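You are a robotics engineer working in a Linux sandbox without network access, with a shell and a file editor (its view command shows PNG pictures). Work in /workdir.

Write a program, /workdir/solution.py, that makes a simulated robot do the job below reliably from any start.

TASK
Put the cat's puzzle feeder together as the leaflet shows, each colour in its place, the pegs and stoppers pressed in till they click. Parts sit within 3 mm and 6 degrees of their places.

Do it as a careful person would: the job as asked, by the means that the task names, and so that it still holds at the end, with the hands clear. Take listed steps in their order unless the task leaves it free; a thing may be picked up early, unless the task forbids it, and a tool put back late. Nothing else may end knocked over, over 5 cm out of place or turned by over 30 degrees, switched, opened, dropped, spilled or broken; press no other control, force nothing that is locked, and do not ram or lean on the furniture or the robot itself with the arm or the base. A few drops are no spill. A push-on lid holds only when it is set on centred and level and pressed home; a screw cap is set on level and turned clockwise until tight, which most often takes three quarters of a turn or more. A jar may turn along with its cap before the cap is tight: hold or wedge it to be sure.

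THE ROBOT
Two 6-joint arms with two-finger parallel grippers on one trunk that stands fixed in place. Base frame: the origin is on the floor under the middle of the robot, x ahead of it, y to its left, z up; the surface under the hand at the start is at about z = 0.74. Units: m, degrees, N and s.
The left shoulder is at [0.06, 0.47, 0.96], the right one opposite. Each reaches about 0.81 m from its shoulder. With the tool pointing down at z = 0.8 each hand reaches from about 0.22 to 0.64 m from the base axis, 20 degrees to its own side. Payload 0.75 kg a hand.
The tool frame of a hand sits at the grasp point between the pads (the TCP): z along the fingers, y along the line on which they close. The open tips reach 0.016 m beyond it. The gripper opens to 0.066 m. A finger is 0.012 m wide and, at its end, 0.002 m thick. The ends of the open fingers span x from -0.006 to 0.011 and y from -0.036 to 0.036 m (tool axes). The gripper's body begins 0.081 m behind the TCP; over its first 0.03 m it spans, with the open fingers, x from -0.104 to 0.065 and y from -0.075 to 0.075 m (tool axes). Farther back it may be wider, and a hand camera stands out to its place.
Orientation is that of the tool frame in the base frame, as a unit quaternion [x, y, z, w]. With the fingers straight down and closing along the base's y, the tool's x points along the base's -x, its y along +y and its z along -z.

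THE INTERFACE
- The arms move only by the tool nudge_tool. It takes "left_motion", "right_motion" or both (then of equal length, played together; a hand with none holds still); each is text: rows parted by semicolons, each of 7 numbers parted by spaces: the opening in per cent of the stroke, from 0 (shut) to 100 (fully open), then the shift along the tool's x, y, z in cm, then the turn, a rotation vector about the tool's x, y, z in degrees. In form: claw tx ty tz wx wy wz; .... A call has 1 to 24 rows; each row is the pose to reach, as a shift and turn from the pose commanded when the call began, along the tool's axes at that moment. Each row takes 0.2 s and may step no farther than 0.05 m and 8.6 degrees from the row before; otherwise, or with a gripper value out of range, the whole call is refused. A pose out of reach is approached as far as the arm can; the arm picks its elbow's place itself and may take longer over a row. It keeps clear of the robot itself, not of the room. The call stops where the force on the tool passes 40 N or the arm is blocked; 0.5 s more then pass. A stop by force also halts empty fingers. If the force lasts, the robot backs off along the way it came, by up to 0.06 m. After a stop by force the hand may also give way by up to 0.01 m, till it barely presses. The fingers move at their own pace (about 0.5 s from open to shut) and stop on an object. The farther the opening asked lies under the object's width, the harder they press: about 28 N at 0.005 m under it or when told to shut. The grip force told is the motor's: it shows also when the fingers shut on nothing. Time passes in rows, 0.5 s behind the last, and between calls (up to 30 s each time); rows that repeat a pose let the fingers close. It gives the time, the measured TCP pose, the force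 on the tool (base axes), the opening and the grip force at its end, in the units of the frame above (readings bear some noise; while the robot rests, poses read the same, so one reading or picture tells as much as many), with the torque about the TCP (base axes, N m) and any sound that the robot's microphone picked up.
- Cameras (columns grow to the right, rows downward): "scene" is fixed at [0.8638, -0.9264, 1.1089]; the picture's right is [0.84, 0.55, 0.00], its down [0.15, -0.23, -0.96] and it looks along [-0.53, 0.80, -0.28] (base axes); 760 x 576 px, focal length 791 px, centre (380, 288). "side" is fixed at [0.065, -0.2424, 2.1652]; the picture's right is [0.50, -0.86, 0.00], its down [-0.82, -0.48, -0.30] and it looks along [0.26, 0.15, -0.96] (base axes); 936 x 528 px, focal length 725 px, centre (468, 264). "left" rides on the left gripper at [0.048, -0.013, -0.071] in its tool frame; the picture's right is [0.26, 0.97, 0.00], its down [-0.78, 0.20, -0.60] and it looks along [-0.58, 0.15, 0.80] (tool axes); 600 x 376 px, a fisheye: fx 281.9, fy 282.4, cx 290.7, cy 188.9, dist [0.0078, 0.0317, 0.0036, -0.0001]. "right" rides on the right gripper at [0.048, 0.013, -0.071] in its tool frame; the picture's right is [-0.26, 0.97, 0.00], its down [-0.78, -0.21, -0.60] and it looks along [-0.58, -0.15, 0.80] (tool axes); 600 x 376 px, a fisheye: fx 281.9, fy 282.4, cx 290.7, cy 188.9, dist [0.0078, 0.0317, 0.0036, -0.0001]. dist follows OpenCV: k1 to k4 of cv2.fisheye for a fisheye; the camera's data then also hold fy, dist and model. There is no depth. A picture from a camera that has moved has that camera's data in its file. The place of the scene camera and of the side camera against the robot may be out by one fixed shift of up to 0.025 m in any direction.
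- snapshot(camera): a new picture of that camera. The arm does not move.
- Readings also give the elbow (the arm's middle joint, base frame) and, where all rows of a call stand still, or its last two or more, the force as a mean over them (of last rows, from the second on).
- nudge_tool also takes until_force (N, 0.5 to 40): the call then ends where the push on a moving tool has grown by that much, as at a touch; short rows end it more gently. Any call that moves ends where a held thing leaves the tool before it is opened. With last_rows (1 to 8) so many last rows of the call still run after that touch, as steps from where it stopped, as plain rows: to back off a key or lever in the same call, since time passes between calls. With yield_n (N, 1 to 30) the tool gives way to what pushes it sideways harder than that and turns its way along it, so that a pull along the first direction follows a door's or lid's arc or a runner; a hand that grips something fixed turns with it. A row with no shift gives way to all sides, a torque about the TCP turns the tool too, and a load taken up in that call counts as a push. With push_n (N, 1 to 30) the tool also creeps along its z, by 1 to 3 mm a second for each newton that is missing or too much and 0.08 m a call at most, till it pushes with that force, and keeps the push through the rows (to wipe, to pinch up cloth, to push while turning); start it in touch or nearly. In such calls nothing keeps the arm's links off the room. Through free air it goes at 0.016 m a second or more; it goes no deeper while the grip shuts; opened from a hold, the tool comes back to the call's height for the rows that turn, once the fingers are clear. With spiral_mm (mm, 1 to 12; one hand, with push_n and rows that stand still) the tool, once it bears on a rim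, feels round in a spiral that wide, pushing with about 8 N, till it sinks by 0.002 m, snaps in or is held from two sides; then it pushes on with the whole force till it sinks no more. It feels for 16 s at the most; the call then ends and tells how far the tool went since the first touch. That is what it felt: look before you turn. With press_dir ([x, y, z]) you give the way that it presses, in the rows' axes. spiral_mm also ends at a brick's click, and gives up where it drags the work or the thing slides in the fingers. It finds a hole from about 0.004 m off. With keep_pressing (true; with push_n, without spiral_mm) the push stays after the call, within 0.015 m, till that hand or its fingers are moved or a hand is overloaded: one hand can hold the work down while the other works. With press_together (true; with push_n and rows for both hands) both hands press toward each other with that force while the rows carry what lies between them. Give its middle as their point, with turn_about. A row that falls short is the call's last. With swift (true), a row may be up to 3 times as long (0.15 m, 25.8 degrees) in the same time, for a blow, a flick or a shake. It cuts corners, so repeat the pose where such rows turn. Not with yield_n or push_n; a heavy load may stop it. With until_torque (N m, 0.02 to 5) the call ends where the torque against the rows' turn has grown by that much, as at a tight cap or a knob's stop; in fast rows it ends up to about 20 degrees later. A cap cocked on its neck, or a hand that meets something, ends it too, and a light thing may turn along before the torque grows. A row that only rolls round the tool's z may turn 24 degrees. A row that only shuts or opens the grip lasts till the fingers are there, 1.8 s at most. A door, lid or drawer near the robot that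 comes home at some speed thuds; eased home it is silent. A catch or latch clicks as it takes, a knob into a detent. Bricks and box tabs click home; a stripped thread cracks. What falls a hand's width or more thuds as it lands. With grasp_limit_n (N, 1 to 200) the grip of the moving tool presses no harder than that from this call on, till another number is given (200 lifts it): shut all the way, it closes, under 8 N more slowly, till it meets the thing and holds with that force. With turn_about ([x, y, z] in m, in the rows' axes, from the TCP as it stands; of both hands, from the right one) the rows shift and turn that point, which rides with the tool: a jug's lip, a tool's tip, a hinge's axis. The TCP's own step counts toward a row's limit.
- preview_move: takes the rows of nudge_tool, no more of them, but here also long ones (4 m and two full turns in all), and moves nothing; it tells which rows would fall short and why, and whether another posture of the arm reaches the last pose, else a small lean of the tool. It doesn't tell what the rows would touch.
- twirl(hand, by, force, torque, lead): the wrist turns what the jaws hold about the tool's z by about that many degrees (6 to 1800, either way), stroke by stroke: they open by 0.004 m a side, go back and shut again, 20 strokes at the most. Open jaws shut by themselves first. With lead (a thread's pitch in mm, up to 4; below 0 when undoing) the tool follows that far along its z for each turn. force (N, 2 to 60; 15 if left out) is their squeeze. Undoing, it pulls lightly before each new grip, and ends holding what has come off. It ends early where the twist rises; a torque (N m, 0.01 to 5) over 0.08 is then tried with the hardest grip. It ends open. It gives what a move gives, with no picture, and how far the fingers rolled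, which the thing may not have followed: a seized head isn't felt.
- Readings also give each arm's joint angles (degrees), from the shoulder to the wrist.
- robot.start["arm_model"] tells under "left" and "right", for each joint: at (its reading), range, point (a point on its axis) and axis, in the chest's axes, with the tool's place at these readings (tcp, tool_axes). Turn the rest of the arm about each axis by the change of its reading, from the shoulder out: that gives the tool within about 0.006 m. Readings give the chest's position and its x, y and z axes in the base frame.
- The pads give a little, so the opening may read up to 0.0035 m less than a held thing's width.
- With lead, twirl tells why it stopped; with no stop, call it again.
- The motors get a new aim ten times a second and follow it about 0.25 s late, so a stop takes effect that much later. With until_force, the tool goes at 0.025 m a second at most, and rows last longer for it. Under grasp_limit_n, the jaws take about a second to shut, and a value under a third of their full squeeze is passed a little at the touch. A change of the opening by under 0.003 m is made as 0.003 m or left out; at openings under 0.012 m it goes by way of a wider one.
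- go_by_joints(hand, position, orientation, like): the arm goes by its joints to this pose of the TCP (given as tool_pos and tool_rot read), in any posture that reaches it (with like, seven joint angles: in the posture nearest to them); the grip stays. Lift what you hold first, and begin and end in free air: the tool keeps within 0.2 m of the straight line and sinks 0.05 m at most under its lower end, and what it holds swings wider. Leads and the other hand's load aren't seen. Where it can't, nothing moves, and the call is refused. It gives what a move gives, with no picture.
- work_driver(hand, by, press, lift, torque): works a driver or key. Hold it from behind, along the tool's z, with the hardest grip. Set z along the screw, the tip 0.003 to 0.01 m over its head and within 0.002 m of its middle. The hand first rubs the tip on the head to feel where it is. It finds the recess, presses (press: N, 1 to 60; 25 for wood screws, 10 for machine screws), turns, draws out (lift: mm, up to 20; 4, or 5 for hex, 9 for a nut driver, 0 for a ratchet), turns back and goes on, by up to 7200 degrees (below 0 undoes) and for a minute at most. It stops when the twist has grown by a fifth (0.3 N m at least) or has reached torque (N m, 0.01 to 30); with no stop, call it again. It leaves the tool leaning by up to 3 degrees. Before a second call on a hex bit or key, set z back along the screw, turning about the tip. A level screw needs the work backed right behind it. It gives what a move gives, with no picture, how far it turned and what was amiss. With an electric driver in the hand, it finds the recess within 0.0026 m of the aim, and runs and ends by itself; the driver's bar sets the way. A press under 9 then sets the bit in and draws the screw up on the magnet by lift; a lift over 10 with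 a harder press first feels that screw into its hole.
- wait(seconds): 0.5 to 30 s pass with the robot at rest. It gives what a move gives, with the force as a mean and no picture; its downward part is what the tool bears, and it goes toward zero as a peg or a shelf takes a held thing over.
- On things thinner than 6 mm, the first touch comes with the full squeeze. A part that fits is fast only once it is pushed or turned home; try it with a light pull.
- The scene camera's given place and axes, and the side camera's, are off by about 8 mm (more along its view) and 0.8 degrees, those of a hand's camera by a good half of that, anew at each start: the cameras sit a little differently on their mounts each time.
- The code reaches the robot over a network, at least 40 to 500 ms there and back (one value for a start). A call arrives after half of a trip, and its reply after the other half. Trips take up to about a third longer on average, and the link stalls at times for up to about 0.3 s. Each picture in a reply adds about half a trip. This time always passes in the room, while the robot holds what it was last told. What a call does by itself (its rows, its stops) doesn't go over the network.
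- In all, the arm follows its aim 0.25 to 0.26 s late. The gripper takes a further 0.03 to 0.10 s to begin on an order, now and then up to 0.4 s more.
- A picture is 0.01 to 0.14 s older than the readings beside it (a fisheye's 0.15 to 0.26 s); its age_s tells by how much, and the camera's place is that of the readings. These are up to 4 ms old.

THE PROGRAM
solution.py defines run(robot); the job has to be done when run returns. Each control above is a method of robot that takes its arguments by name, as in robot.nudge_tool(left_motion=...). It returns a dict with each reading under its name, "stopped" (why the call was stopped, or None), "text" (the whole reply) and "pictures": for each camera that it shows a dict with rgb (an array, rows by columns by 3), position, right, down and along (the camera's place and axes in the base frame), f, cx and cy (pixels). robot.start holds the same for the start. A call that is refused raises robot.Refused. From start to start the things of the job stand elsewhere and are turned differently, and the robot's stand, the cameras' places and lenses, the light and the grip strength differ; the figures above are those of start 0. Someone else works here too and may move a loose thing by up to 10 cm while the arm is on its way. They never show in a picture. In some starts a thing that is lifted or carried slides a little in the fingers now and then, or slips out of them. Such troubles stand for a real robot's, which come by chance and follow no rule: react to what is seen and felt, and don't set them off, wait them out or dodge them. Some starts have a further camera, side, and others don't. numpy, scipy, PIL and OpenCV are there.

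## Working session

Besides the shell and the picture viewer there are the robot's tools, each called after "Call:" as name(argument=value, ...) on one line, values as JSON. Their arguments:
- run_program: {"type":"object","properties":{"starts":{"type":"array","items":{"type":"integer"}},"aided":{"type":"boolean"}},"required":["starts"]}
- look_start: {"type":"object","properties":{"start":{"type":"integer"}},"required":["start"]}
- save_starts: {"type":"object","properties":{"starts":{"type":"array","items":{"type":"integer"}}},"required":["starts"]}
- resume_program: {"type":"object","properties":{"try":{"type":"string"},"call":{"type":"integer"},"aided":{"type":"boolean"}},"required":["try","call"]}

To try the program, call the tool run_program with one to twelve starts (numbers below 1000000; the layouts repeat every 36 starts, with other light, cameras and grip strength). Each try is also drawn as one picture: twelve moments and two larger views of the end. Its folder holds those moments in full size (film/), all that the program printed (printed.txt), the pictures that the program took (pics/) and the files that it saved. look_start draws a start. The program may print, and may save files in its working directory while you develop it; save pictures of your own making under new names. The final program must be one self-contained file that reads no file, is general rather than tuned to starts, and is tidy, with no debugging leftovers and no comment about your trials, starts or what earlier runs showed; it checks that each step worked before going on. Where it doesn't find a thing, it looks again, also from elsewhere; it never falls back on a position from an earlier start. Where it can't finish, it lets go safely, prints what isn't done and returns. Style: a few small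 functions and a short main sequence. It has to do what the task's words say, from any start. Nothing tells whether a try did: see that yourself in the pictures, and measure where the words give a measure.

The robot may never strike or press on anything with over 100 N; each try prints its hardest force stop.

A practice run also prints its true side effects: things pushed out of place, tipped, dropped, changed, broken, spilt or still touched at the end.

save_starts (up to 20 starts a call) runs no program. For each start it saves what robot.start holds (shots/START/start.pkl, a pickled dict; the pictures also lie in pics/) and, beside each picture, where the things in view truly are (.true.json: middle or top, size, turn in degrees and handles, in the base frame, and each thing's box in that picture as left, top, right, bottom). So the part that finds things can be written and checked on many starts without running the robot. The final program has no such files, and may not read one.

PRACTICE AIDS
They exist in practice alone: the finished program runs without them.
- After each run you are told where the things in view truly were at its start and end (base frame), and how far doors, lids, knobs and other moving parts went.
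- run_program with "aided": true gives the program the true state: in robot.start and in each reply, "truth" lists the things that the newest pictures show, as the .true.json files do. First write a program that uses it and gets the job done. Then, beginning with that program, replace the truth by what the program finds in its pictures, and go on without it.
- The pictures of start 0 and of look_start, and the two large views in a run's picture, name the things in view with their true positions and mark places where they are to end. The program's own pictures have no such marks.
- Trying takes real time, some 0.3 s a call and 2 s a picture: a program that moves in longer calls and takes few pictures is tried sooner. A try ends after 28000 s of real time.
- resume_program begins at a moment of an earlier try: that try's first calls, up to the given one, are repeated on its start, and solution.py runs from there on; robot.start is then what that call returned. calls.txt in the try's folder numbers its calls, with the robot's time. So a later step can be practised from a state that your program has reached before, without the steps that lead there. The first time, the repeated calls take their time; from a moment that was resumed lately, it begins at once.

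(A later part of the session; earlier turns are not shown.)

```bash
cd /workdir; cat src/p4_arm.py src/p5_plan.py
```

```text
# ---------------------------------------------------------------- calibration and motion

class Rig:
    """A Kalman filter over the base's x, y and yaw on the mat and over four errors of each arm, six numbers each:
    those of its stand, of its joints and of its tool, and a passing one that fades as the posture changes."""
    PASSING = np.repeat([0.0012, 0.004], 3)

    def __init__(self):
        self.robot, self.state, self.postures = inv(flat_pose(0.45, 0, -np.pi / 2, MAT_HEIGHT)), np.zeros(51), {}
        self.spread = self.noise(0, [0.03, 0.03, 0.008, 0.008, 0.008, 0.01], [0.08, 0.02, 0.02, 0.08, 0.08, 0.08], np.repeat([0.002, 0.01], 3))

    @staticmethod
    def noise(base, stand=0, joints=0, tool=0):
        arm = [np.broadcast_to(sigma, 6) for sigma in (stand, joints, tool, 0)]
        return np.diag(np.concatenate([base * np.array([1, 1, 5]), *arm, *arm]) ** 2)

    @staticmethod
    def errors(side, state):
        return np.split(state[..., 3:27] if side > 0 else state[..., 27:], 4, -1)

    @property
    def base(self):
        return flat_pose(*self.state[:3])

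    def tool(self, side, q, x=0):
        """The tool's true pose at these joint readings."""
        stand, joints, tool, passing = self.errors(side, self.state + x)
        return self.robot @ twist(stand) @ links(side, q + joints)[1] @ twist(tool + passing)

    def joints(self, side, T):
        """The joint readings at which the tool truly stands at this pose."""
        stand, joints, tool, passing = self.errors(side, self.state)
        return solve_arm(side, inv(self.robot @ twist(stand)) @ T @ inv(twist(tool + passing))) - joints

    def camera(self, view):
        """The view's pose as the filter has it, and how that and the base's pose change with the state."""
        poses = self.tool(view.arm.side, view.q, 1e-6 * np.eye(52, 51, -1)) @ view.arm.mount
        return poses[0], np.vstack([untwist(inv(poses[0]) @ poses[1:]).T / 1e-6, np.eye(3, 51)])

    def jolt(self, base, mat=0):
        """Allows for the base and the mat to have moved by about so much."""
        self.spread = self.spread + self.noise(base, mat * np.array([1, 1, 0, 0, 0, 2]))

    def fade(self, side, q):
        kept, which = np.ones(51), self.errors(side, np.arange(51))[3]
        kept[which] = 0.98 * np.exp(-norm(q - self.postures.get(side, np.inf)) / (40 * DEG))
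        self.state, self.spread, self.postures[side] = kept * self.state, np.outer(kept, kept) * self.spread, q
        self.spread[which, which] += (1 - kept[which] ** 2) * self.PASSING ** 2
        self.jolt(3e-5, 3e-5)

    def gain(self, slopes):
        return np.linalg.solve(slopes @ self.spread @ slopes.T, slopes @ self.spread).T

    def adopt(self, view, base):
        """Takes over the poses that were found for the view and the base."""
        self.state[:3] = planar(base)
        self.fade(view.arm.side, view.q)
        for _ in range(5):
            camera, slopes = self.camera(view)
            self.state = self.state + self.gain(slopes)[:, :6] @ untwist(inv(camera) @ view.pose)

    def register(self, view, blockers):
        """Fits the mat and the base in the view and sets its pose. Returns whether both are where expected."""
        def frames(x):
            camera = inv(view.pose @ twist(x[:, :6]))
            return np.stack([camera @ shift(x[:, 9:]), camera @ flat_pose(*(self.state[:3] + x[:, 6:9]).T)], 1)

        def attempt(spread, wider, blurs):
            prior = block_diag(slopes @ spread @ slopes.T, np.eye(3) * 4e-4 ** 2)
            return fit(frames, targets, wider * prior, blurs, gap=0.016, trust=1 / wider), spread

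        self.fade(view.arm.side, view.q)
        view.pose, slopes = self.camera(view)
        targets = [(view, MAT, np.vstack([blockers, BASE.bounds(self.base)]) @ view.pose), (view, BASE, blockers @ view.pose)]
        found, spread = attempt(self.spread, 1, ())
        for moved, least in ((0, 0.5), (0.004, 0.75)):
            if (found.hits < 0.75 * found.counts - 5).any():
                again, doubt = attempt(self.spread + self.noise(moved, [moved / 2] * 2 + [0] * 3 + [moved]), 3, (7, 5, 3.5, 2.5, 1.5))
                if again.share > max(least, found.share + 20 / (found.counts.sum() + 5)):
                    found, spread = again, doubt
        if (found.hits < 0.45 * found.counts - 12).any():
            return False
        self.spread = spread
        gain = self.gain(slopes)
        rest = np.eye(51) - gain @ slopes
        self.state, self.spread = self.state + gain @ found.x[:9], rest @ spread @ rest.T + gain @ found.spread[:9, :9] @ gain.T
        view.pose = self.camera(view)[0]
        return True


class Link:
    """The robot's controls, with the newest readings and whether the last catch that was heard took hold."""

    def __init__(self, robot):
        self.robot, self.readings, self.latched = robot, robot.start, False

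    def __call__(self, control, **arguments):
        try:
            reply = getattr(self.robot, control)(**arguments)
        except self.robot.Refused as refusal:
            raise Trouble(str(refusal))
        self.readings = {**self.readings, **reply}
        for sound in re.findall(r"\b(snap|click|pop)\b", " ".join(re.findall("heard:.*", reply["text"]))):
            self.latched = sound != "pop"
        return reply


class Arm:
    """One arm. Its joints stick and sag, so each order leads its aim by the lag that is to be expected."""
    STIFFNESS = np.array([120, 265, 280, 58, 100, 20])
    STILL = np.radians([0.04, 0.08, 0.08, 0.05, 0.05, 0.1])

    def __init__(self, link, rig, side):
        self.link, self.rig, self.side, self.name = link, rig, side, "left" if side > 0 else "right"
        self.mount, self.gains, self.opening, self.bias = MOUNTS[side], np.ones(3), STROKE, np.zeros((2, 6))
        self.held = self.grip = self.first_grip = self.order = None

    @property
    def q(self):
        turn = Rotation.from_quat(self.link.readings[self.name + "_tool_rot"]).as_matrix()
        return solve_arm(self.side, pose(turn, self.link.readings[self.name + "_tool_pos"]))

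    @property
    def width(self):
        return self.link.readings[self.name + "_grip_width"]

    def tool(self, q=None):
        return self.rig.tool(self.side, self.q if q is None else q)

    def joints(self, tool):
        return self.rig.joints(self.side, tool)

    def hulls(self):
        return hand_hulls(self.tool(), self.width)

    def order_for(self, q, way=0):
        """The order that brings the joints to q when they come along this way."""
        reach = 0.306 * np.sin(q[1] + 0.2) + 0.3 * np.sin(q[1] + q[2])
        falling, rising = self.bias + np.radians([[0.28, 3.8 * reach, 0.9, 0.1, 0.12, 0.3], [-0.28, 0.85 * reach, 0.1, -0.12, -0.06, -0.26]])
        return q - (rising + falling + (rising - falling) * np.clip(way / self.STILL, -1, 1)) / 2

    def jump(self, order):
        """Gives the joints one order, which lands more exactly than rows do, and lets the arm come to rest."""
        T = links(self.side, order)[1]
        reply = self.link("go_by_joints", hand=self.name, position=T[:3, 3].tolist(),
                          orientation=Rotation.from_matrix(T[:3, :3]).as_quat().tolist(), like=np.insert(order / DEG, 2, 0).tolist())
        self.order = order
        self.link("wait", seconds=0.5)
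        return reply["stopped"]

    def go(self, order):
        """Jumps to the order or, where that is refused, as it is near the other hand, goes there by rows."""
        try:
            stopped = self.jump(order)
        except Trouble:
            stopped = self.send([order] * 2)
        self.unless(stopped)

    def anchor(self):
        """Gives the arm a known order for where it stands, since rows count from the last order."""
        self.order = self.order_for(self.q)
        with suppress(Trouble):
            self.jump(self.order)

    def unless(self, stopped):
        if stopped:
            self.anchor()
            raise Trouble(stopped)

    def nudge(self, openings, rows, **options):
        rows = np.c_[np.clip(100 * openings / STROKE, 0, 100), rows * np.repeat([100, 1 / DEG], 3)]
        text = ";".join(" ".join(f"{v:.4f}" for v in row) for row in rows)
        return self.link("nudge_tool", **{self.name + "_motion": text}, **options)["stopped"]

    def send(self, orders, opening=None):
        """Plays joint orders as rows, adding rows where a step is too long. The opening changes half way."""
        before, self.opening, path = self.opening, self.opening if opening is None else opening, [self.order]
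        for order in orders:
            poses = links(self.side, np.linspace(path[-1], order, 9))[1]
            steps = untwist(inv(poses[:-1]) @ poses[1:]) * 8
            rows = 1 + int(max(norm(steps[:, :3]).max() / 0.044, norm(steps[:, 3:]).max() / (7.8 * DEG)))
            path += list(np.linspace(path[-1], order, rows + 1)[1:])
        path, openings = np.array(path), np.where(np.arange(len(path)) < 0.4 * (len(path) - 2), before, self.opening)
        for some in np.array_split(np.arange(1, len(path)), 1 + (len(path) - 2) // 24):
            stopped = self.nudge(openings[some], untwist(inv(links(self.side, self.order)[1]) @ links(self.side, path[some])[1]))
            self.order = path[some[-1]]
            self.unless(stopped or abs(self.q - self.order).max() > 8 * DEG and "the arm fell short")

    def follow(self, path, opening=None):
        """Moves through joint readings, after taking up the joints' play."""
        path = [self.q, *path]
        ways = np.diff(path, axis=0)
        orders = [self.order_for(q, way) for q, way in zip(path, [ways[0], *ways])]
        self.send(orders + orders[-1:], opening)

    def glide(self, tool):
        """Moves the tool in a straight line."""
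        start = self.tool()
        self.follow(self.near(self.joints(start @ twist(np.linspace(0, 1, 4)[1:, None] * untwist(inv(start) @ tool)))))

    def near(self, q):
        if abs(q - self.q).max() > 60 * DEG:
            raise Trouble("the arm can't go straight there")
        return q

    def step(self, tool, push=0, at=TIP):
        """A short move to a pose, at which a point of the tool is to push straight down with that force."""
        q = self.near(self.joints(tool))
        heights = carry(self.tool(q + 1e-6 * np.eye(7, 6, -1)), at[None])[:, 0, 2]
        q = q - (heights[1:] - heights[0]) / 1e-6 * push / self.STIFFNESS
        self.go(self.order_for(q, q - self.q))

    def creep(self, tool):
        """A short move in free air, which teaches the lags."""
        way = self.joints(tool) - self.q
        self.step(tool)
        error = np.clip(self.q - self.joints(tool), -0.4 * DEG, 0.4 * DEG) * [way < -2 * self.STILL, way > 2 * self.STILL]
        self.bias = np.clip(self.bias + [0.25, 0.25, 0.15, 0.1, 0.1, 0.1] * error, -0.6 * DEG, 0.6 * DEG)

    def seek(self):
        """Feels round for the hole under the held part."""
        here, below = links(self.side, self.joints(shift([0 * Z, -0.01 * Z]) @ self.tool()))[1]
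        way = unit((below - here)[:3, 3] @ links(self.side, self.order)[1][:3, :3])
        self.nudge(np.full(2, self.opening), np.zeros((2, 6)), push_n=4, spiral_mm=4, press_dir=way.tolist())
        self.anchor()

    def squeeze(self, opening):
        self.send([self.order] * 3, opening)

    def let_go(self, opening):
        self.held = None
        self.squeeze(opening)
        self.glide(self.tool() @ shift(-BACK * Z))


# ---------------------------------------------------------------- parts and grasps

@dataclass(eq=False)
class Kind:
    """A kind of part. Its goals lie in the base's frame, its racks in the mat's; it rests with one of ups upward.
    It goes into its hole by entry, and has found that hole once it is in by lead."""
    name: str
    shape: Shape
    paint: tuple
    turns: np.ndarray
    ups: list
    grasps: list
    goals: list
    entry: float
    racks: list = field(default_factory=list)
    clicks: bool = False
    lead: float = 0.003


@dataclass(eq=False)
class Part:
    kind: Kind
    pose: np.ndarray
    goal: object = None
    score: float = 0.0
    fittings: int = 0

    @property
    def centre(self):
        return carry(self.pose, self.kind.shape.middle[None])[0]


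@dataclass(eq=False)
class Grasp:
    pose: np.ndarray
    width: float
    cost: float = 0.0
    rough: bool = False


def pinches(width, depth, leans, *points, turn=np.eye(4)):
    """Grasps that close along the turned y axis, with the tips depth past a point (y, z, cost)."""
    return [Grasp(shift((0, y, z)) @ turn @ aim((0, 0, 0), 0, lean) @ shift(depth * Z - TIP), width, cost)
            for y, z, cost in points for lean in leans]


def places(spots, z):
    return [shift((*spot, z)) for spot in spots]


ROUND, HALF = spin(2, np.arange(0, 360, 15) * DEG), spin(2, np.array([0, np.pi]))
UP, DOWN, X_UP, Y_UP, ACROSS = np.eye(4), spin(0, np.pi), spin(1, -np.pi / 2), spin(0, np.pi / 2), spin(2, np.pi / 2)
STEEP, SIDEWAYS, BELOW = np.arange(-60, 61, 10), np.array([-120, -105, -90, -75, 75, 90, 105, 120]), np.array([-150, 150, 180])
SLANT = np.r_[STEEP, -55, -45, 45, 55, SIDEWAYS]
KIT = [
    Kind("post", POST, (50, 0.06, 0.27, 0, 85), HALF, [X_UP, Y_UP],
         pinches(0.022, 0.003, SLANT, (0, 0.04, 0), (0, 0.054, 0.2), (0, 0.07, 0.8)) + pinches(0.022, 0.003, SIDEWAYS, (0, 0.025, 0.4))
         + pinches(0.014, 0.004, SLANT, (0, 0.045, 0.1), turn=ACROSS),
         places(POST_HOLES, 0.008), 0.014, places([(-0.365, 0.025), (-0.305, 0.025)], 0)),
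    Kind("drum", DRUM, (-63, 0.06, 1, 0, 300), np.vstack([ROUND, DOWN @ ROUND]), [X_UP],
         pinches(0.038, 0.008, np.arange(40, 141, 10), (0, 0, 0), (0, 0.022, 0.6), (0, -0.022, 0.6)),
         [shift((-0.075, 0.06, 0.072)) @ X_UP], 0.023),
    Kind("stopper", STOPPER, (25, -0.035, 0.11, 0, 90), HALF, [X_UP, Y_UP, DOWN],
         pinches(0.0214, 0.001, np.r_[SLANT, BELOW], (0, 0.007, 0))
         + pinches(0.0136, 0.001, np.r_[SLANT, BELOW], (0, 0.007, 0), turn=ACROSS)
         + pinches(0.0128, 0.001, np.r_[SIDEWAYS, BELOW], (0, -0.008, 0.5), turn=ACROSS)
         + pinches(0.026, 0.001, np.arange(-90, 90, 10), (0, -0.001, 0.8), turn=Y_UP),
         places(POST_HOLES, 0.093), 0.014, clicks=True),
    Kind("tall peg", TALL, (152, 0.08, 1, 0, 300), ROUND, [X_UP],
         pinches(0.018, 0.004, SLANT, (0, 0.034, 0)) + pinches(0.018, 0.004, SIDEWAYS, (0, 0.012, 0.2)),
         places(TALL_HOLES, DECK), 0.013, places(PEG_RACK, 0.014), True, 0.001),
    Kind("short peg", SHORT, (52, 0.27, 1, 85, 300), ROUND, [X_UP],
         pinches(0.018, 0.004, SLANT, (0, 0.018, 0)) + pinches(0.018, 0.004, SIDEWAYS, (0, 0.005, 0.3))
         + pinches(0.0096, 0.003, SIDEWAYS, (0, -0.008, 0.8)),
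         places(SHORT_HOLES, DECK), 0.013, places(PEG_RACK, 0.014), True, 0.001),
    Kind("fence", FENCE, (213, 0.1, 1, 0, 300), HALF, [X_UP],
         pinches(0.006, 0.004, np.r_[-60:61:5, SIDEWAYS], (0, 0.025, 0), (0.02, 0.024, 0.6), (-0.02, 0.024, 0.6),
                 (0.028, 0.029, 1.2), (-0.028, 0.029, 1.2), turn=ACROSS)
         + pinches(0.04, 0.0015, (-20, 0, 20), (0, 0.02, 1), turn=X_UP @ ACROSS),
         places(FENCE_SLOTS, 0.008), 0.014, places([(u, -0.085) for u in (0.244, 0.29, 0.336)], 0)),
    Kind("well", WELL, (50, -0.025, 0.08, 70, 300), ROUND, [UP, spin(0, 0.6), X_UP, DOWN],
         pinches(0.044, 0.002, SLANT, (0, 0.022, 0)) + pinches(0.044, 0.002, np.r_[SIDEWAYS, BELOW], (0, 0.008, 0.3)),
         places(RECESSES, 0.008), 0.014),
    *[Kind(name + " cover", COVER, (hue, dull, 1, 0, 300), ROUND, [UP, spin(0, 0.6), spin(0, 2.3)],
           pinches(0.0154, 0.002, STEEP, (0, 0.02, 0)) + pinches(0.048, 0.003, np.r_[SIDEWAYS, BELOW], (0, 0.009, 0.8)),
           places([spot], 0.031), 0.007)
      for name, hue, dull, spot in zip(("red", "yellow", "blue"), (31, 80, 252), (0.16, 0.17, 0.1), RECESSES)]]


def rests(kind):
    """The ways in which a kind may lie, flat or leaning, without those that look alike."""
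    leans = twist(np.c_[np.zeros((5, 3)), [0, 0.4, -0.4, 0, 0], [0, 0, 0, 0.4, -0.4], np.zeros(5)])
    poses = (ROUND[:, None, None] @ leans[:, None] @ np.array(kind.ups)).reshape(-1, 4, 4)
    sides = (poses[:, None] @ kind.turns)[..., :3, 0]
    looks = np.c_[poses[:, :3, 2], np.einsum("nki,nkj->nij", sides, sides).reshape(-1, 9) / len(kind.turns)]
    return poses[np.unique((looks * 9.7).round(), axis=0, return_index=True)[1]]


BULK = [grid([-0.012, 0.012], np.linspace(-0.06, 0.06, 7), [-0.097], [0.02]), grid([-0.089, -0.066, -0.04], [-0.012, 0.012], [-0.1, -0.122], [0.021]),
        grid([0.048], [-0.014, 0.014], [-0.083, -0.1], [0.022]), grid([0], [0], [-0.145, -0.2], [0.045])]
BACK, LIFT = 0.05, 0.04


def hand(opening):
    """Groups of spheres (x, y, z, radius) that cover the hand, tips first, with more room the farther they lie from the tips."""
    tip = np.array([(x, y, 0.0155, 0) for y in (0, 0.0023) for x in (-0.0013, 0.0036, 0.0084)])
    root = np.array([(x, y, -0.05, 0.002) for x, y in ((-0.025, 0.0085), (0, 0.0085), (0.0215, 0.0085),
                                                       (-0.025, 0.0185), (0, 0.027), (0.0215, 0.031))])
    slices = [np.vstack(some) for some in np.split(np.array([tip + t * (root - tip) for t in np.linspace(0, 1, 12) ** 1.4]), 4)]
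    finger = [group + [0, opening / 2, 0, 0] for group in (*slices, grid([-0.015, 0.018], [0.018], [-0.056, -0.074], [0.015]))]
    return [group * [1, side, 1, 1] for group in finger for side in (1, -1)] + BULK


def swept(width, opening):
    """Spheres for the hand as it comes in with that opening and shuts to that width, with nothing else deep in its jaws."""
    jaws = grid([-0.016, 0, 0.016], [0], [-0.034, -0.048], [0.005])
    return np.vstack(hand(opening) + hand(width)[:4] + [jaws] + [group - [0, 0, BACK, 0.004] for group in BULK])


def hand_hulls(tool, opening):
    return np.array([np.c_[Shape.SIDES, -(group[:, :3] @ Shape.SIDES.T + group[:, 3:]).max(0)] for group in hand(opening)]) @ inv(tool)


def gaps(tools, spheres, hulls):
    """The gap between the spheres, carried by each tool pose, and each convex body: (poses, bodies)."""
    points, radius = carry(tools, spheres[:, :3]).astype(np.float32), spheres[:, 3].astype(np.float32)
    out = np.ones((len(tools), len(hulls)))
    for i in np.flatnonzero((outside(hulls, tools[:, :3, 3] - 0.08 * tools[:, :3, 2]) < 0.2).any(1)):
        out[:, i] = (outside(hulls[i].astype(np.float32), points.reshape(-1, 3)).reshape(len(tools), -1) - radius).min(1)
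    return out


def crowding(gap, scale=0.003):
    return np.where(gap.min(-1) > -scale, np.exp(-np.maximum(gap, -scale) / scale).sum(-1), np.inf)


def body_gap(q):
    """The gap between the back of a hand and the robot's bench or that arm's foot."""
    spheres = np.vstack(BULK)
    x, y, z = np.moveaxis(carry(links(1, q)[1], spheres[:, :3]), -1, 0)
    return (np.minimum(np.maximum(x - 0.17, z - 0.835), np.maximum(np.hypot(x - 0.06, y - 0.47) - 0.1, z - 0.92)) - spheres[:, 3]).min(-1)


def strain(q):
    """What joint angles cost: nothing in the middle of their ranges, too much beyond them or at the robot's body."""
    room = np.minimum(q - LIMITS[0], LIMITS[1] - q) / np.radians([5, 5, 15, 20, 10, 8])
    room = np.concatenate([room, (body_gap(q)[..., None] - 0.008) / 0.02], -1)
    return np.where(room.min(-1) > 0, np.exp(-np.maximum(room, 0)).sum(-1), np.inf)


SLACKS = [(0.016, 0), (0.008, 0.5), (0.004, 2)]


def stances(arm, kind, T, grasps, hulls):
    """For each grasp of a part at T, the best of its like ways: the cost, the tool's pose and the opening."""
    tools = T @ kind.turns @ np.array([grasp.pose for grasp in grasps])[:, None]
    cost = ((np.arccos(np.clip(-tools[..., 2, 2], -1, 1)) / (70 * DEG)) ** 2 + 4 * tools[..., 2, 1] ** 2
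            + np.where((tools[..., 2, 2] < -0.1) & (abs(tools[..., 2, 1]) < 0.65), 0, np.inf))
    ok = np.isfinite(cost)
    q = arm.joints(np.array([tools[ok], tools[ok] @ shift(-BACK * Z), shift(LIFT * Z) @ tools[ok]]))
    cost[ok] += strain(q).max(0) + np.where(abs(q - q[0]).max((0, 2)) < 40 * DEG, 0, np.inf)
    widths = np.array([grasp.width for grasp in grasps])
    crowd, opening = np.full(cost.shape, np.inf), np.zeros(cost.shape)
    for width, (slack, extra) in product(set(widths), SLACKS):
        ok = np.isfinite(cost) & (widths == width)[:, None] & (crowd > extra)
        if ok.any():
            value = 2 * crowding(gaps(tools[ok], swept(width, min(width + slack, STROKE)), hulls)) + extra
            opening[ok], crowd[ok] = np.where(value < crowd[ok], width + slack, opening[ok]), np.minimum(value, crowd[ok])
    best = np.arange(len(grasps)), np.argmin(cost + crowd, 1)
    return (cost + crowd)[best] + [grasp.cost for grasp in grasps], tools[best], np.minimum(opening[best], STROKE)
```

```bash
cd /workdir; cat src/p6_cell.py src/p7_route.py
```

```text
# ---------------------------------------------------------------- the work cell

FAINT, LIKELY, SURE = 0.3, 0.5, 0.68
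SQUARE = grid(np.arange(-2, 3), np.arange(-2, 3), [0])


def odds(T):
    """Parts seldom lie upside down."""
    return 0.8 if T[2, 2] < -0.5 else 1.0


def likeliest(kind, poses, plane, views, masks):
    """The few poses that best cover the kind's paint and meet edges: one from each row at most, moved a little in the plane."""
    shape, ranked = kind.shape, []
    inner = carry(poses, shape.middle + 0.9 * (shape.samples - shape.middle))
    fill = painted(kind.paint, inner.reshape(len(poses), -1, 3), views, masks).reshape(inner.shape[:3]).mean(-1)
    for i in np.argsort(-fill.max(1))[:90]:
        near, edges, count = shift(0.0015 * plane) @ poses[i, fill[i].argmax()], 0, 10
        for view, camera in ((view, inv(view.pose)) for view in views[:3]):
            outline = view.outline(shape, camera @ near[12], 0.015)
            edges, count = edges + view.match(outline, camera @ near, 1.5), count + outline[2].sum()
        T = near[edges.argmax()]
        ranked.append((edges.max() / count * np.sqrt(fill[i].max()) * odds(T) / (1 + spill(kind.paint, shape, T, views[:2])), T))
    return [T for _, T in sorted(ranked, key=lambda one: -one[0])[:4]]


class Cell:
    """The two arms and all that is known about the table."""
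    GROUND = Shape(block(0, 0, 3, 3, -0.2, TABLE))

    def __init__(self, robot):
        self.link, self.rig = Link(robot), Rig()
        self.arms = [Arm(self.link, self.rig, side) for side in (-1, 1)]
        self.parts, self.views, self.hints, self.blanks = [], [], [], []
        self.oriented, self.stray, self.leaflet, self.lost_at = False, False, None, None

    def fixtures(self):
        hulls = [self.GROUND.hulls, MAT.hulls, BASE.bounds(self.rig.base)] if self.oriented else [self.GROUND.hulls]
        return np.vstack(hulls + ([] if self.leaflet is None else [LEAFLET.bounds(self.leaflet)]))

    def things(self, *but):
        for arm in self.arms:
            if arm.held:
                arm.held.pose = arm.tool() @ arm.grip
        for part in self.parts:
            if part.goal is not None:
                part.pose = self.rig.base @ part.goal
        return np.vstack([BASE.hulls[:0]] + [part.kind.shape.bounds(part.pose) for part in self.parts if part not in but])

    def obstacles(self, *but):
        return np.vstack([self.fixtures(), self.things(*but)])

    def loose(self, kind):
        return [part for part in self.parts if part.kind is kind and part.goal is None]

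    def lacks(self, kind):
        return len(kind.goals) - sum(part.kind is kind for part in self.parts)

    def snap(self, arm):
        return self.link("snapshot", camera=arm.name)["pictures"][arm.name]

    def look(self, arm):
        view = View(self.snap(arm), arm)
        self.stray = not self.rig.register(view, np.vstack([self.things(), self.other(arm).hulls()]))
        return view

    def watch(self, arm):
        """A look before a fine move, for which the mat and the base have to be in their places."""
        view = self.look(arm)
        if self.stray:
            raise Trouble("the base or the mat has moved")
        return view

    def route(self, arm, start, end):
        """Joint readings from start to end, arched up and drawn in as far as the scene calls for."""
        def gap(q):
            return np.minimum(gaps(arm.tool(q), spheres, hulls).min(1), body_gap(q) + 0.01)

        spheres, hulls = np.vstack(hand(arm.width)), np.vstack([self.obstacles(arm.held), self.other(arm).hulls()])
        if arm.held:
            spheres = np.vstack([spheres, np.c_[carry(arm.grip, arm.held.kind.shape.samples), np.zeros(40)]])
        t, best = np.linspace(0, 1, 25)[:, None], (-np.inf, None)
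        need = np.minimum(0.03, np.minimum(gap(start[None]) + 0.1 * t, gap(end[None]) + 0.1 * (1 - t)))[:, 0] - 0.004
        for rise, tuck in ((0, 0), (4, 0), (8, 0), (14, 0), (14, 12), (22, 10), (30, 25), (45, 35)):
            arch = np.minimum(1, 6 * np.minimum(t, 1 - t)) * np.radians([0, -rise - tuck / 2, tuck, 0, 0, 0])
            path = start + np.clip(1.2 * t - 0.1 if rise else t, 0, 1) * (end - start) + arch
            room = (gap(path) - need).min()
            best = max(best, (room, path[[2, 4, 12, 20, 22, 24]] if rise else path[[12, 24]]), key=lambda one: one[0])
            if room > 0:
                break
        return list(best[1])

    def park(self, arm):
        self.travel(arm, solve_arm(arm.side, aim((0.3, 0.48 * arm.side, 1.03), 0)))

    def travel(self, arm, end, opening=None):
        arm.follow(self.route(arm, arm.q, end) + [end], opening)

    def other(self, arm):
        return self.arms[self.arms[0] is arm]

    def use(self, arm):
        """Gets the other arm out of the way."""
        other = self.other(arm)
        if links(other.side, other.q)[1][1, 3] * other.side < 0.44:
            self.park(other)

    def viewpoint(self, arm, target, distance, heading=90):
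        """The joint readings and their cost for a clear view of the target, looking toward about that heading."""
        headings, leans = grid(np.arange(0, 360, 15), np.arange(-15, 50, 10)).T
        tools = spin(2, headings * DEG) @ spin(1, np.pi - leans * DEG)
        tools = shift(target) @ tools @ shift(-arm.mount[:3, 3] - distance * unit(np.array([-0.26, 0.04 * arm.side, 1])))
        q = arm.joints(tools)
        cost = strain(q) + ((leans + 10) / 45) ** 2 + (1 - np.cos((headings - heading) * DEG)) + 0.1 * norm(q - arm.q)
        cost += crowding(gaps(tools, np.vstack(hand(STROKE)), self.obstacles()) - 0.025, 0.02)
        return cost.min(), q[cost.argmin()]

    def look_at(self, target, distance, heading=90):
        cost, q, arm = min(((*self.viewpoint(arm, target, distance, heading), arm) for arm in self.arms if not arm.held),
                           key=lambda one: one[0])
        if np.isfinite(cost):
            self.use(arm)
            self.travel(arm, q, STROKE)
            return self.look(arm)

    def orient(self):
        """Finds each camera's mount, the base and the mat, and with them each arm's first calibration."""
        spots = grid(np.arange(0.26, 0.64, 0.012), np.arange(-0.24, 0.2, 0.012), np.arange(0, 360, 6) * DEG)
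        for arm in self.arms:
            arm.anchor()
        for arm in self.arms:
            self.use(arm)
            pictures = [self.link.robot.start["pictures"][arm.name]]
            for x, y, heading in ((0.33, 0.1, -20), (0.28, 0.05, -10), (0.42, 0.12, -15), (0.36, 0.2, -50), (0.3, 0.14, 0)):
                self.travel(arm, solve_arm(arm.side, aim((x, y * arm.side, 1.01), heading * arm.side, -6)), STROKE)
                pictures.append(self.snap(arm))
                arm.mount = find_mount(pictures, arm)
                if self.place_view(View(pictures[-1], arm), self.rig.robot @ flat_pose(*spots.T, MAT_HEIGHT), not self.oriented):
                    break
            else:
                raise Trouble("the base was not found")
        self.find_leaflet()

    def find_base(self):
        """Finds the base and the mat again, if a view of the whole confirms that one of them has moved."""
        spots = grid(*[np.arange(-0.13, 0.131, 0.01)] * 2, np.arange(-45, 46, 5) * DEG)
        for heading in (90, 45, 135):
            view = self.look_at(self.rig.base[:3, 3], 0.3, heading)
            if view and (not self.stray or self.place_view(view, self.rig.base @ flat_pose(*spots.T), True, 0.7) and not self.stray):
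                return
        raise Trouble("the base was not found again")

    def place_view(self, view, guesses, anew, strict=1.0):
        """Calibrates the view's arm by the base; anew also finds the mat, and the base's place on it."""
        T, found = sweep(BASE, guesses, [view], np.array([0.01, 0.01, 0.015, 0.08, 0.08, 0.05]), (7, 5, 3.5, 2.5, 1.5))
        if found.share < 0.7 * strict or found.hits.sum() < 170 * strict:
            return False
        base = flat_pose(*planar(T)) if anew else self.rig.base
        view.pose = base @ inv(T) @ view.pose
        if anew:
            spots = grid(*(base[:2, 3:] + np.arange(-0.18, 0.181, 0.008)), np.arange(-12, 13, 2) * DEG)
            T, found = sweep(MAT, flat_pose(*spots.T), [view], np.array([5, 5, 1, 3, 3, 15]) * 1e-3, (5, 3.5, 2.5, 1.5))
            if found.share < 0.6 * strict or found.hits.sum() < 120 * strict:
                return False
            back = inv(flat_pose(*planar(T)))
            view.pose, self.rig.robot, self.views = back @ view.pose, back @ self.rig.robot, []
            self.leaflet, self.oriented = None if self.leaflet is None else back @ self.leaflet, True
            base = back @ base
            self.rig.jolt(0.004, 0.005)
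        self.rig.adopt(view, base)
        self.stray = not self.rig.register(view, self.things())
        self.views.append(view)
        return True

    def find_leaflet(self):
        spots = grid(np.arange(-0.35, 0.35, 0.015), np.arange(0.13, 0.36, 0.01), np.arange(-30, 31, 3) * DEG)
        self.leaflet = sweep(LEAFLET, flat_pose(*spots.T) @ LEAN, self.views, np.array([10, 4, 6, 5, 20, 20]) * 1e-3, (5, 3.5, 2.5, 1.5))[0]

    def balance(self, arm):
        """Sets the camera's white balance by the mat."""
        spots, tones = grid(np.arange(-0.41, 0.41, 0.01), np.arange(-0.165, 0.135, 0.01), [0]), []
        for view in (view for view in self.views if view.arm is arm):
            points = carry(inv(view.pose), spots)
            seen = view.sees(points, self.fixtures()[2:] @ view.pose)
            tones.append(view.sample(view.rgb, view.project(points)[None])[0][seen])
        arm.gains = np.array([92, 104, 109]) / np.median(np.vstack(tones), 0)

    def hiding(self, *but):
        """What may hide a part, as a function of the view."""
        hulls = np.vstack([self.fixtures()[1:], self.things(*but)])
        return lambda view: hulls @ view.pose

    def unexplained(self, view):
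        """The part of the picture that shows neither the fingers, the leaflet nor a known part."""
        mask, camera = view.clear.copy(), inv(view.pose)
        for shape, T in [(LEAFLET, self.leaflet)] + [(part.kind.shape, part.pose) for part in self.parts]:
            points = carry(camera @ T, shape.points)
            if points[:, 2].max() > 0:
                view.blot(mask, points[cv2.convexHull(view.project(points).astype(np.float32), returnPoints=False)[:, 0]]
                          if shape is not LEAFLET else points)
        return mask

    def best_views(self, views, point, most=4):
        local = [carry(inv(view.pose), point[None]) for view in views]
        hide = self.fixtures()[-1:]
        ranked = [(norm(p)[0] ** 2 / p[0, 2], i) for i, p in enumerate(local) if views[i].sees(p, hide @ views[i].pose)[0]]
        return [views[i] for _, i in sorted(ranked)[:most]]

    def terrain(self):
        """The height of the fixtures' tops, as a function of points."""
        spots, hulls = grid(np.arange(-0.7, 0.7, 0.002), np.arange(-0.3, 0.4, 0.002), [0]), self.fixtures()[:-1]
        heights = np.max([np.where(outside(hull[None, :12], spots)[0] < 0, -hull[12, 3], TABLE) for hull in hulls], 0).reshape(700, 350)
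        return lambda p: heights[np.clip((p[..., 0] * 500 + 350.5).astype(int), 0, 699), np.clip((p[..., 1] * 500 + 150.5).astype(int), 0, 349)]

    def guesses(self, kind, spot, views, masks, ground):
        """The likeliest resting poses near a spot."""
        shape = kind.shape
        poses = shift(spot + 0.17 * shape.radius * SQUARE) @ rests(kind)[:, None] @ shift(-shape.middle)
        rim = carry(poses, shape.samples)
        poses[..., 2, 3] += (ground(rim) - rim[..., 2]).max(-1)
        return likeliest(kind, poses, SQUARE, views, masks)

    def weigh(self, kind, T, views, sigma=(2, 2, 2, 100, 100, 100), blurs=(2.5, 1.5)):
        """Fits a part's outline near T and rates it by its edges and its paint."""
        T, found = fit_pose(kind.shape, T, views, np.array(sigma) * 1e-3, shift(carry(T, kind.shape.middle[None])[0]),
                            self.hiding(), blurs=blurs, gap=0.008)
        points = carry(T, kind.shape.middle + 0.85 * (kind.shape.samples - kind.shape.middle))
        fill = painted(kind.paint, points[None], views, [view.clear for view in views])[0]
        fill = np.average(fill, weights=1e-3 + (outside(self.fixtures(), points) > 0).all(0))
        return Part(kind, T, score=found.share * fill ** 0.25 * odds(T))

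    def search(self, kind, views):
        """Adds the missing parts of a kind that the views show, and notes faint ones for a closer look."""
        missing, ground = self.lacks(kind), self.terrain()
        masks = {view: self.unexplained(view) for view in views}
        spots = grid(np.linspace(-0.62, 0.62, 310), np.arange(-0.2, 0.38, 0.004), [0]).reshape(310, -1, 3)
        spots[..., 2] = ground(spots) + np.ptp(kind.shape.corners, axis=0).min() / 2
        heat, blur = painted(kind.paint, spots, views, masks.values()), kind.shape.radius / 0.016
        heat[(outside(MAT.hulls[1:, :12], spots.reshape(-1, 3)) < 0.004).any(0).reshape(heat.shape)] *= 0.4
        heat = cv2.GaussianBlur(heat, (0, 0), blur) - 1.3 * cv2.GaussianBlur(heat, (0, 0), 3 * blur)
        peaks = (heat == cv2.dilate(heat, np.ones((5, 5)))) & (heat > 0.04)
        peaks = list(spots[peaks][np.argsort(-heat[peaks])][:2 * missing + 4])
        homes, found = self.homes(kind), []
        for i, spot in enumerate([carry(T, kind.shape.middle[None])[0] for T in homes] + peaks):
            near = self.best_views(views, spot)
            if near and i < len(homes):
                found.append(self.weigh(kind, homes[i], near, (1, 1, 1, 10, 10, 10), ()))
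            elif near and sum(part.score > SURE for part in self.apart(found)) < missing:
                found += [self.weigh(kind, T, near) for T in self.guesses(kind, spot, near, [masks[view] for view in near], ground)]
        for part in found:
            part.score -= 0.05 * min(3, sum(norm(blank - part.centre) < 0.015 for blank in self.blanks))
        found = self.apart(found)
        self.parts += [part for part in found if part.score > LIKELY][:missing]
        self.hints += [part.centre for part in found if FAINT < part.score <= LIKELY][:2 * self.lacks(kind)]

    def homes(self, kind):
        """The poses in which a kind stands in its rack or in the base."""
        return kind.racks + [self.rig.base @ goal for goal in kind.goals]

    def apart(self, found):
        """The best of the found parts that don't run into each other or into known ones."""
        kept = []
        for part in sorted(found, key=lambda one: -one.score):
            hulls = np.vstack([self.things()] + [other.kind.shape.bounds(other.pose) for other in kept])
            shape = part.kind.shape
            core = carry(part.pose, shape.middle + 0.7 * (shape.samples - shape.middle))
            if (outside(hulls, core) < 0).any(0).mean() < 0.1:
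                kept.append(part)
        return kept

# ---------------------------------------------------------------- planning

BERTH = np.array([0, 0, 0, 0.0025])


@dataclass
class Leg:
    """One hand's share of a move: where it takes the part and, for a hand-over, where it then holds it out."""
    arm: Arm
    grasp: Grasp
    tool: np.ndarray
    opening: float
    offer: np.ndarray = None


@dataclass(eq=False)
class Stop:
    """A pose of a part, which it enters from that height above. rest is the cost of getting from there to the goal."""
    pose: np.ndarray
    entry: float = 0.0
    rest: float = 100.0
    goal: object = None

    def rate(self, arms, kind, grasps, hulls, only=None):
        """Works out what it costs each arm to hold the part here by each grasp."""
        self.arms, self.grasps = arms, grasps
        self.ways = {arm: stances(arm, kind, self.pose, grasps, hulls) for arm in arms if only in (None, arm)}
        self.cost = np.array([self.ways[arm][0] if arm in self.ways else np.full(len(grasps), np.inf) for arm in arms])
        if self.entry:
            self.cost += [1 + (self.pose @ grasp.pose)[2, :3] @ SIGHT for grasp in grasps]
        return self

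    def leg(self, index):
        i, k = np.unravel_index(index, self.cost.shape)
        _, tools, openings = self.ways[self.arms[i]]
        return Leg(self.arms[i], self.grasps[k], tools[k], openings[k])


def clear_spots(cell, part):
    """Spots with room for the part: before each arm, between them, and on the base away from its holes."""
    spots, base = grid(np.arange(-0.52, 0.53, 0.01), np.arange(-0.14, 0.18, 0.01), [0]), cell.rig.base
    spots[:, 2] = cell.terrain()(spots)
    on_base, rims = spots[:, 2] == DECK, np.vstack([carry(base, BASE.points), MAT.points])
    room = np.minimum(KDTree(rims[:, :2]).query(spots[:, :2])[0] + 0.008 * (spots[:, 2] <= 0),
                      outside(np.vstack([MAT.hulls[1:], cell.things(part)])[:, :12], spots).min(0))
    worth = np.minimum(room - part.kind.shape.radius, 0.05) * 5 - 9 * (room < 0.9 * part.kind.shape.radius + 0.004)
    wishes = carry(cell.rig.robot, np.array([[x, y, MAT_HEIGHT] for x, y in ((0.45, -0.4), (0.4, 0), (0.45, 0.4), (0.38, 0))]))
    return [spots[np.argmax(worth - norm(spots - wish) - 20 * (on_base != (i == 3)))] for i, wish in enumerate(wishes)]


def grounded(shape, T, low=np.inf):
    """The pose T, moved so that the shape stands over the origin and nothing, nor the height low, is under it."""
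    return shift(-min(low, carry(T, shape.corners)[:, 2].min()) * Z - carry(T, shape.middle[None])[0] * [1, 1, 0]) @ T


def spare_stops(cell, part):
    """Where the part may be put down for a while: in a free rack or on a clear spot."""
    kind, things = part.kind, cell.things(part)
    stops = [Stop(T, kind.entry) for T in kind.racks if (outside(things, carry(T, kind.shape.samples)) > 0).all()]
    for spot, up in product(clear_spots(cell, part), kind.ups[:2 if kind.turns is HALF else 1]):
        stops += [Stop(T) for T in shift(spot) @ ROUND[::24 if up is UP else 3] @ grounded(kind.shape, up)]
    return stops


def last_resorts(cell, arm):
    """Stops at which the hand can lay its part down, however that lies in the fingers."""
    hanging = grounded(arm.held.kind.shape, aim(0 * Z, 0, 15) @ arm.grip, -0.02)
    return [Stop(T, rest=200) for spot in clear_spots(cell, arm.held) for T in shift(spot) @ ROUND[::3] @ hanging]


def rough_grasps(cell, part, hulls):
    """The best few shallow or skewed grasps, which only serve to get the part out of a tight spot."""
    skews = grid([0], [0], [0, -0.0025], [-0.3, 0, 0.3], [0], [-0.35, 0, 0.35])
    grasps = [Grasp(grasp.pose @ shift(TIP) @ twist(skew) @ shift(-TIP), grasp.width + 0.006 * norm(skew), grasp.cost + 2 + 3 * norm(skew), True)
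              for grasp in part.kind.grasps for skew in skews]
    cost = Stop(part.pose).rate(cell.arms, part.kind, grasps, hulls).cost.min(0)
    return [grasps[i] for i in np.argsort(cost)[:12] if np.isfinite(cost[i])]


def chart(cell, part, goal, grasps, hulls):
    """The goal and the spare stops, rated, each with its cost to the goal."""
    stops = [Stop(cell.rig.base @ goal, part.kind.entry, 0, goal)] + spare_stops(cell, part)
    for stop in stops:
        stop.rate(cell.arms, part.kind, grasps, hulls)
    stops[0].cost[:, [grasp.rough for grasp in grasps]] = np.inf
    for stop in stops[1:] * 2:
        stop.rest = min(stop.rest, 2 + min((stop.cost + after.cost).min() + after.rest for after in stops))
    return stops


def hand_overs(cell, kind, here, onward, hulls):
    """Ways to pass the part to the other hand: their cost and their legs."""
    firm = np.where([grasp.rough for grasp in here.grasps], np.inf, here.cost)
    count = np.isfinite(firm).sum()
    for index in np.argsort(firm, axis=None)[:count:1 + count // 40]:
        first = here.leg(index)
        for lean, roll in product((45, 70), range(-135, 180, 45)):
            offer = cell.rig.robot @ aim((0.42, 0, MAT_HEIGHT + 0.16), -75 * first.arm.side, lean, roll)
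            cost = firm.flat[index] + strain(first.arm.joints(offer)) + 3
            if np.isfinite(cost):
                both = np.vstack([hulls, hand_hulls(offer, first.grasp.width) - BERTH])
                air = Stop(offer @ inv(first.grasp.pose)).rate(cell.arms, kind, here.grasps, both, cell.other(first.arm))
                total = cost + air.cost + np.where([grasp.rough for grasp in here.grasps], np.inf, onward)
                if np.isfinite(total).any():
                    yield total.min(), [replace(first, offer=offer), air.leg(total.argmin())]


def choose(cell, parts, goal, doubt):
    """The part that is easiest to bring to the goal; one that lies on the base comes first."""
    def effort(part):
        here, end = (Stop(T).rate(cell.arms, part.kind, part.kind.grasps, cell.obstacles(part)).cost for T in (part.pose, cell.rig.base @ goal))
        on_base = outside(BASE.bounds(cell.rig.base)[:, :12], part.centre[None])[0, 0] < 0
        return min((here + end).min(), 6) + min(here.min(), 12) + 2 * doubt * RNG.exponential() - 50 * on_base
    return min(parts, key=effort)


def holds(cell, part, hulls, doubt=0):
    """The part's stop, rated for its own grasps and, if these are poor, for rough ones too."""
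    here = Stop(part.pose).rate(cell.arms, part.kind, part.kind.grasps, hulls)
    if here.cost.min() + doubt > 4:
        here.rate(cell.arms, part.kind, part.kind.grasps + rough_grasps(cell, part, hulls), hulls)
    return here


def trapped(cell, part):
    """Whether the parts that go in before this one would bar the way to it."""
    hulls = cell.obstacles(part)
    built = [kind.shape.bounds(cell.rig.base @ goal) for kind in KIT[:KIT.index(part.kind)] for goal in kind.goals]
    return holds(cell, part, np.vstack([hulls, *built])).cost.min() > max(holds(cell, part, hulls).cost.min(), 3) + 2


def plan(cell, part, goal, doubt, aside=False):
    """The legs of the part's next move and the stops that it may go to. With doubt, other grasps get their turn."""
    hulls = cell.obstacles(part)
    here = holds(cell, part, hulls, doubt)
    here.cost += doubt * RNG.exponential(size=here.cost.shape)
    stops = chart(cell, part, goal, here.grasps, hulls)[aside:]
    onward = np.min([np.minimum(stop.cost + stop.rest, 30) for stop in stops], 0)
    ways = [((here.cost + onward).min(), [here.leg(np.argmin(here.cost + onward))])]
    if ways[0][0] > 7:
        ways += hand_overs(cell, part.kind, here, onward, hulls)
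    cost, legs = min(ways, key=lambda way: way[0])
    if np.isinf(cost):
        raise Trouble(f"no way to take the {part.kind.name}")
    return legs, [stop for stop in stops if stop.goal is None or not legs[-1].grasp.rough]
```

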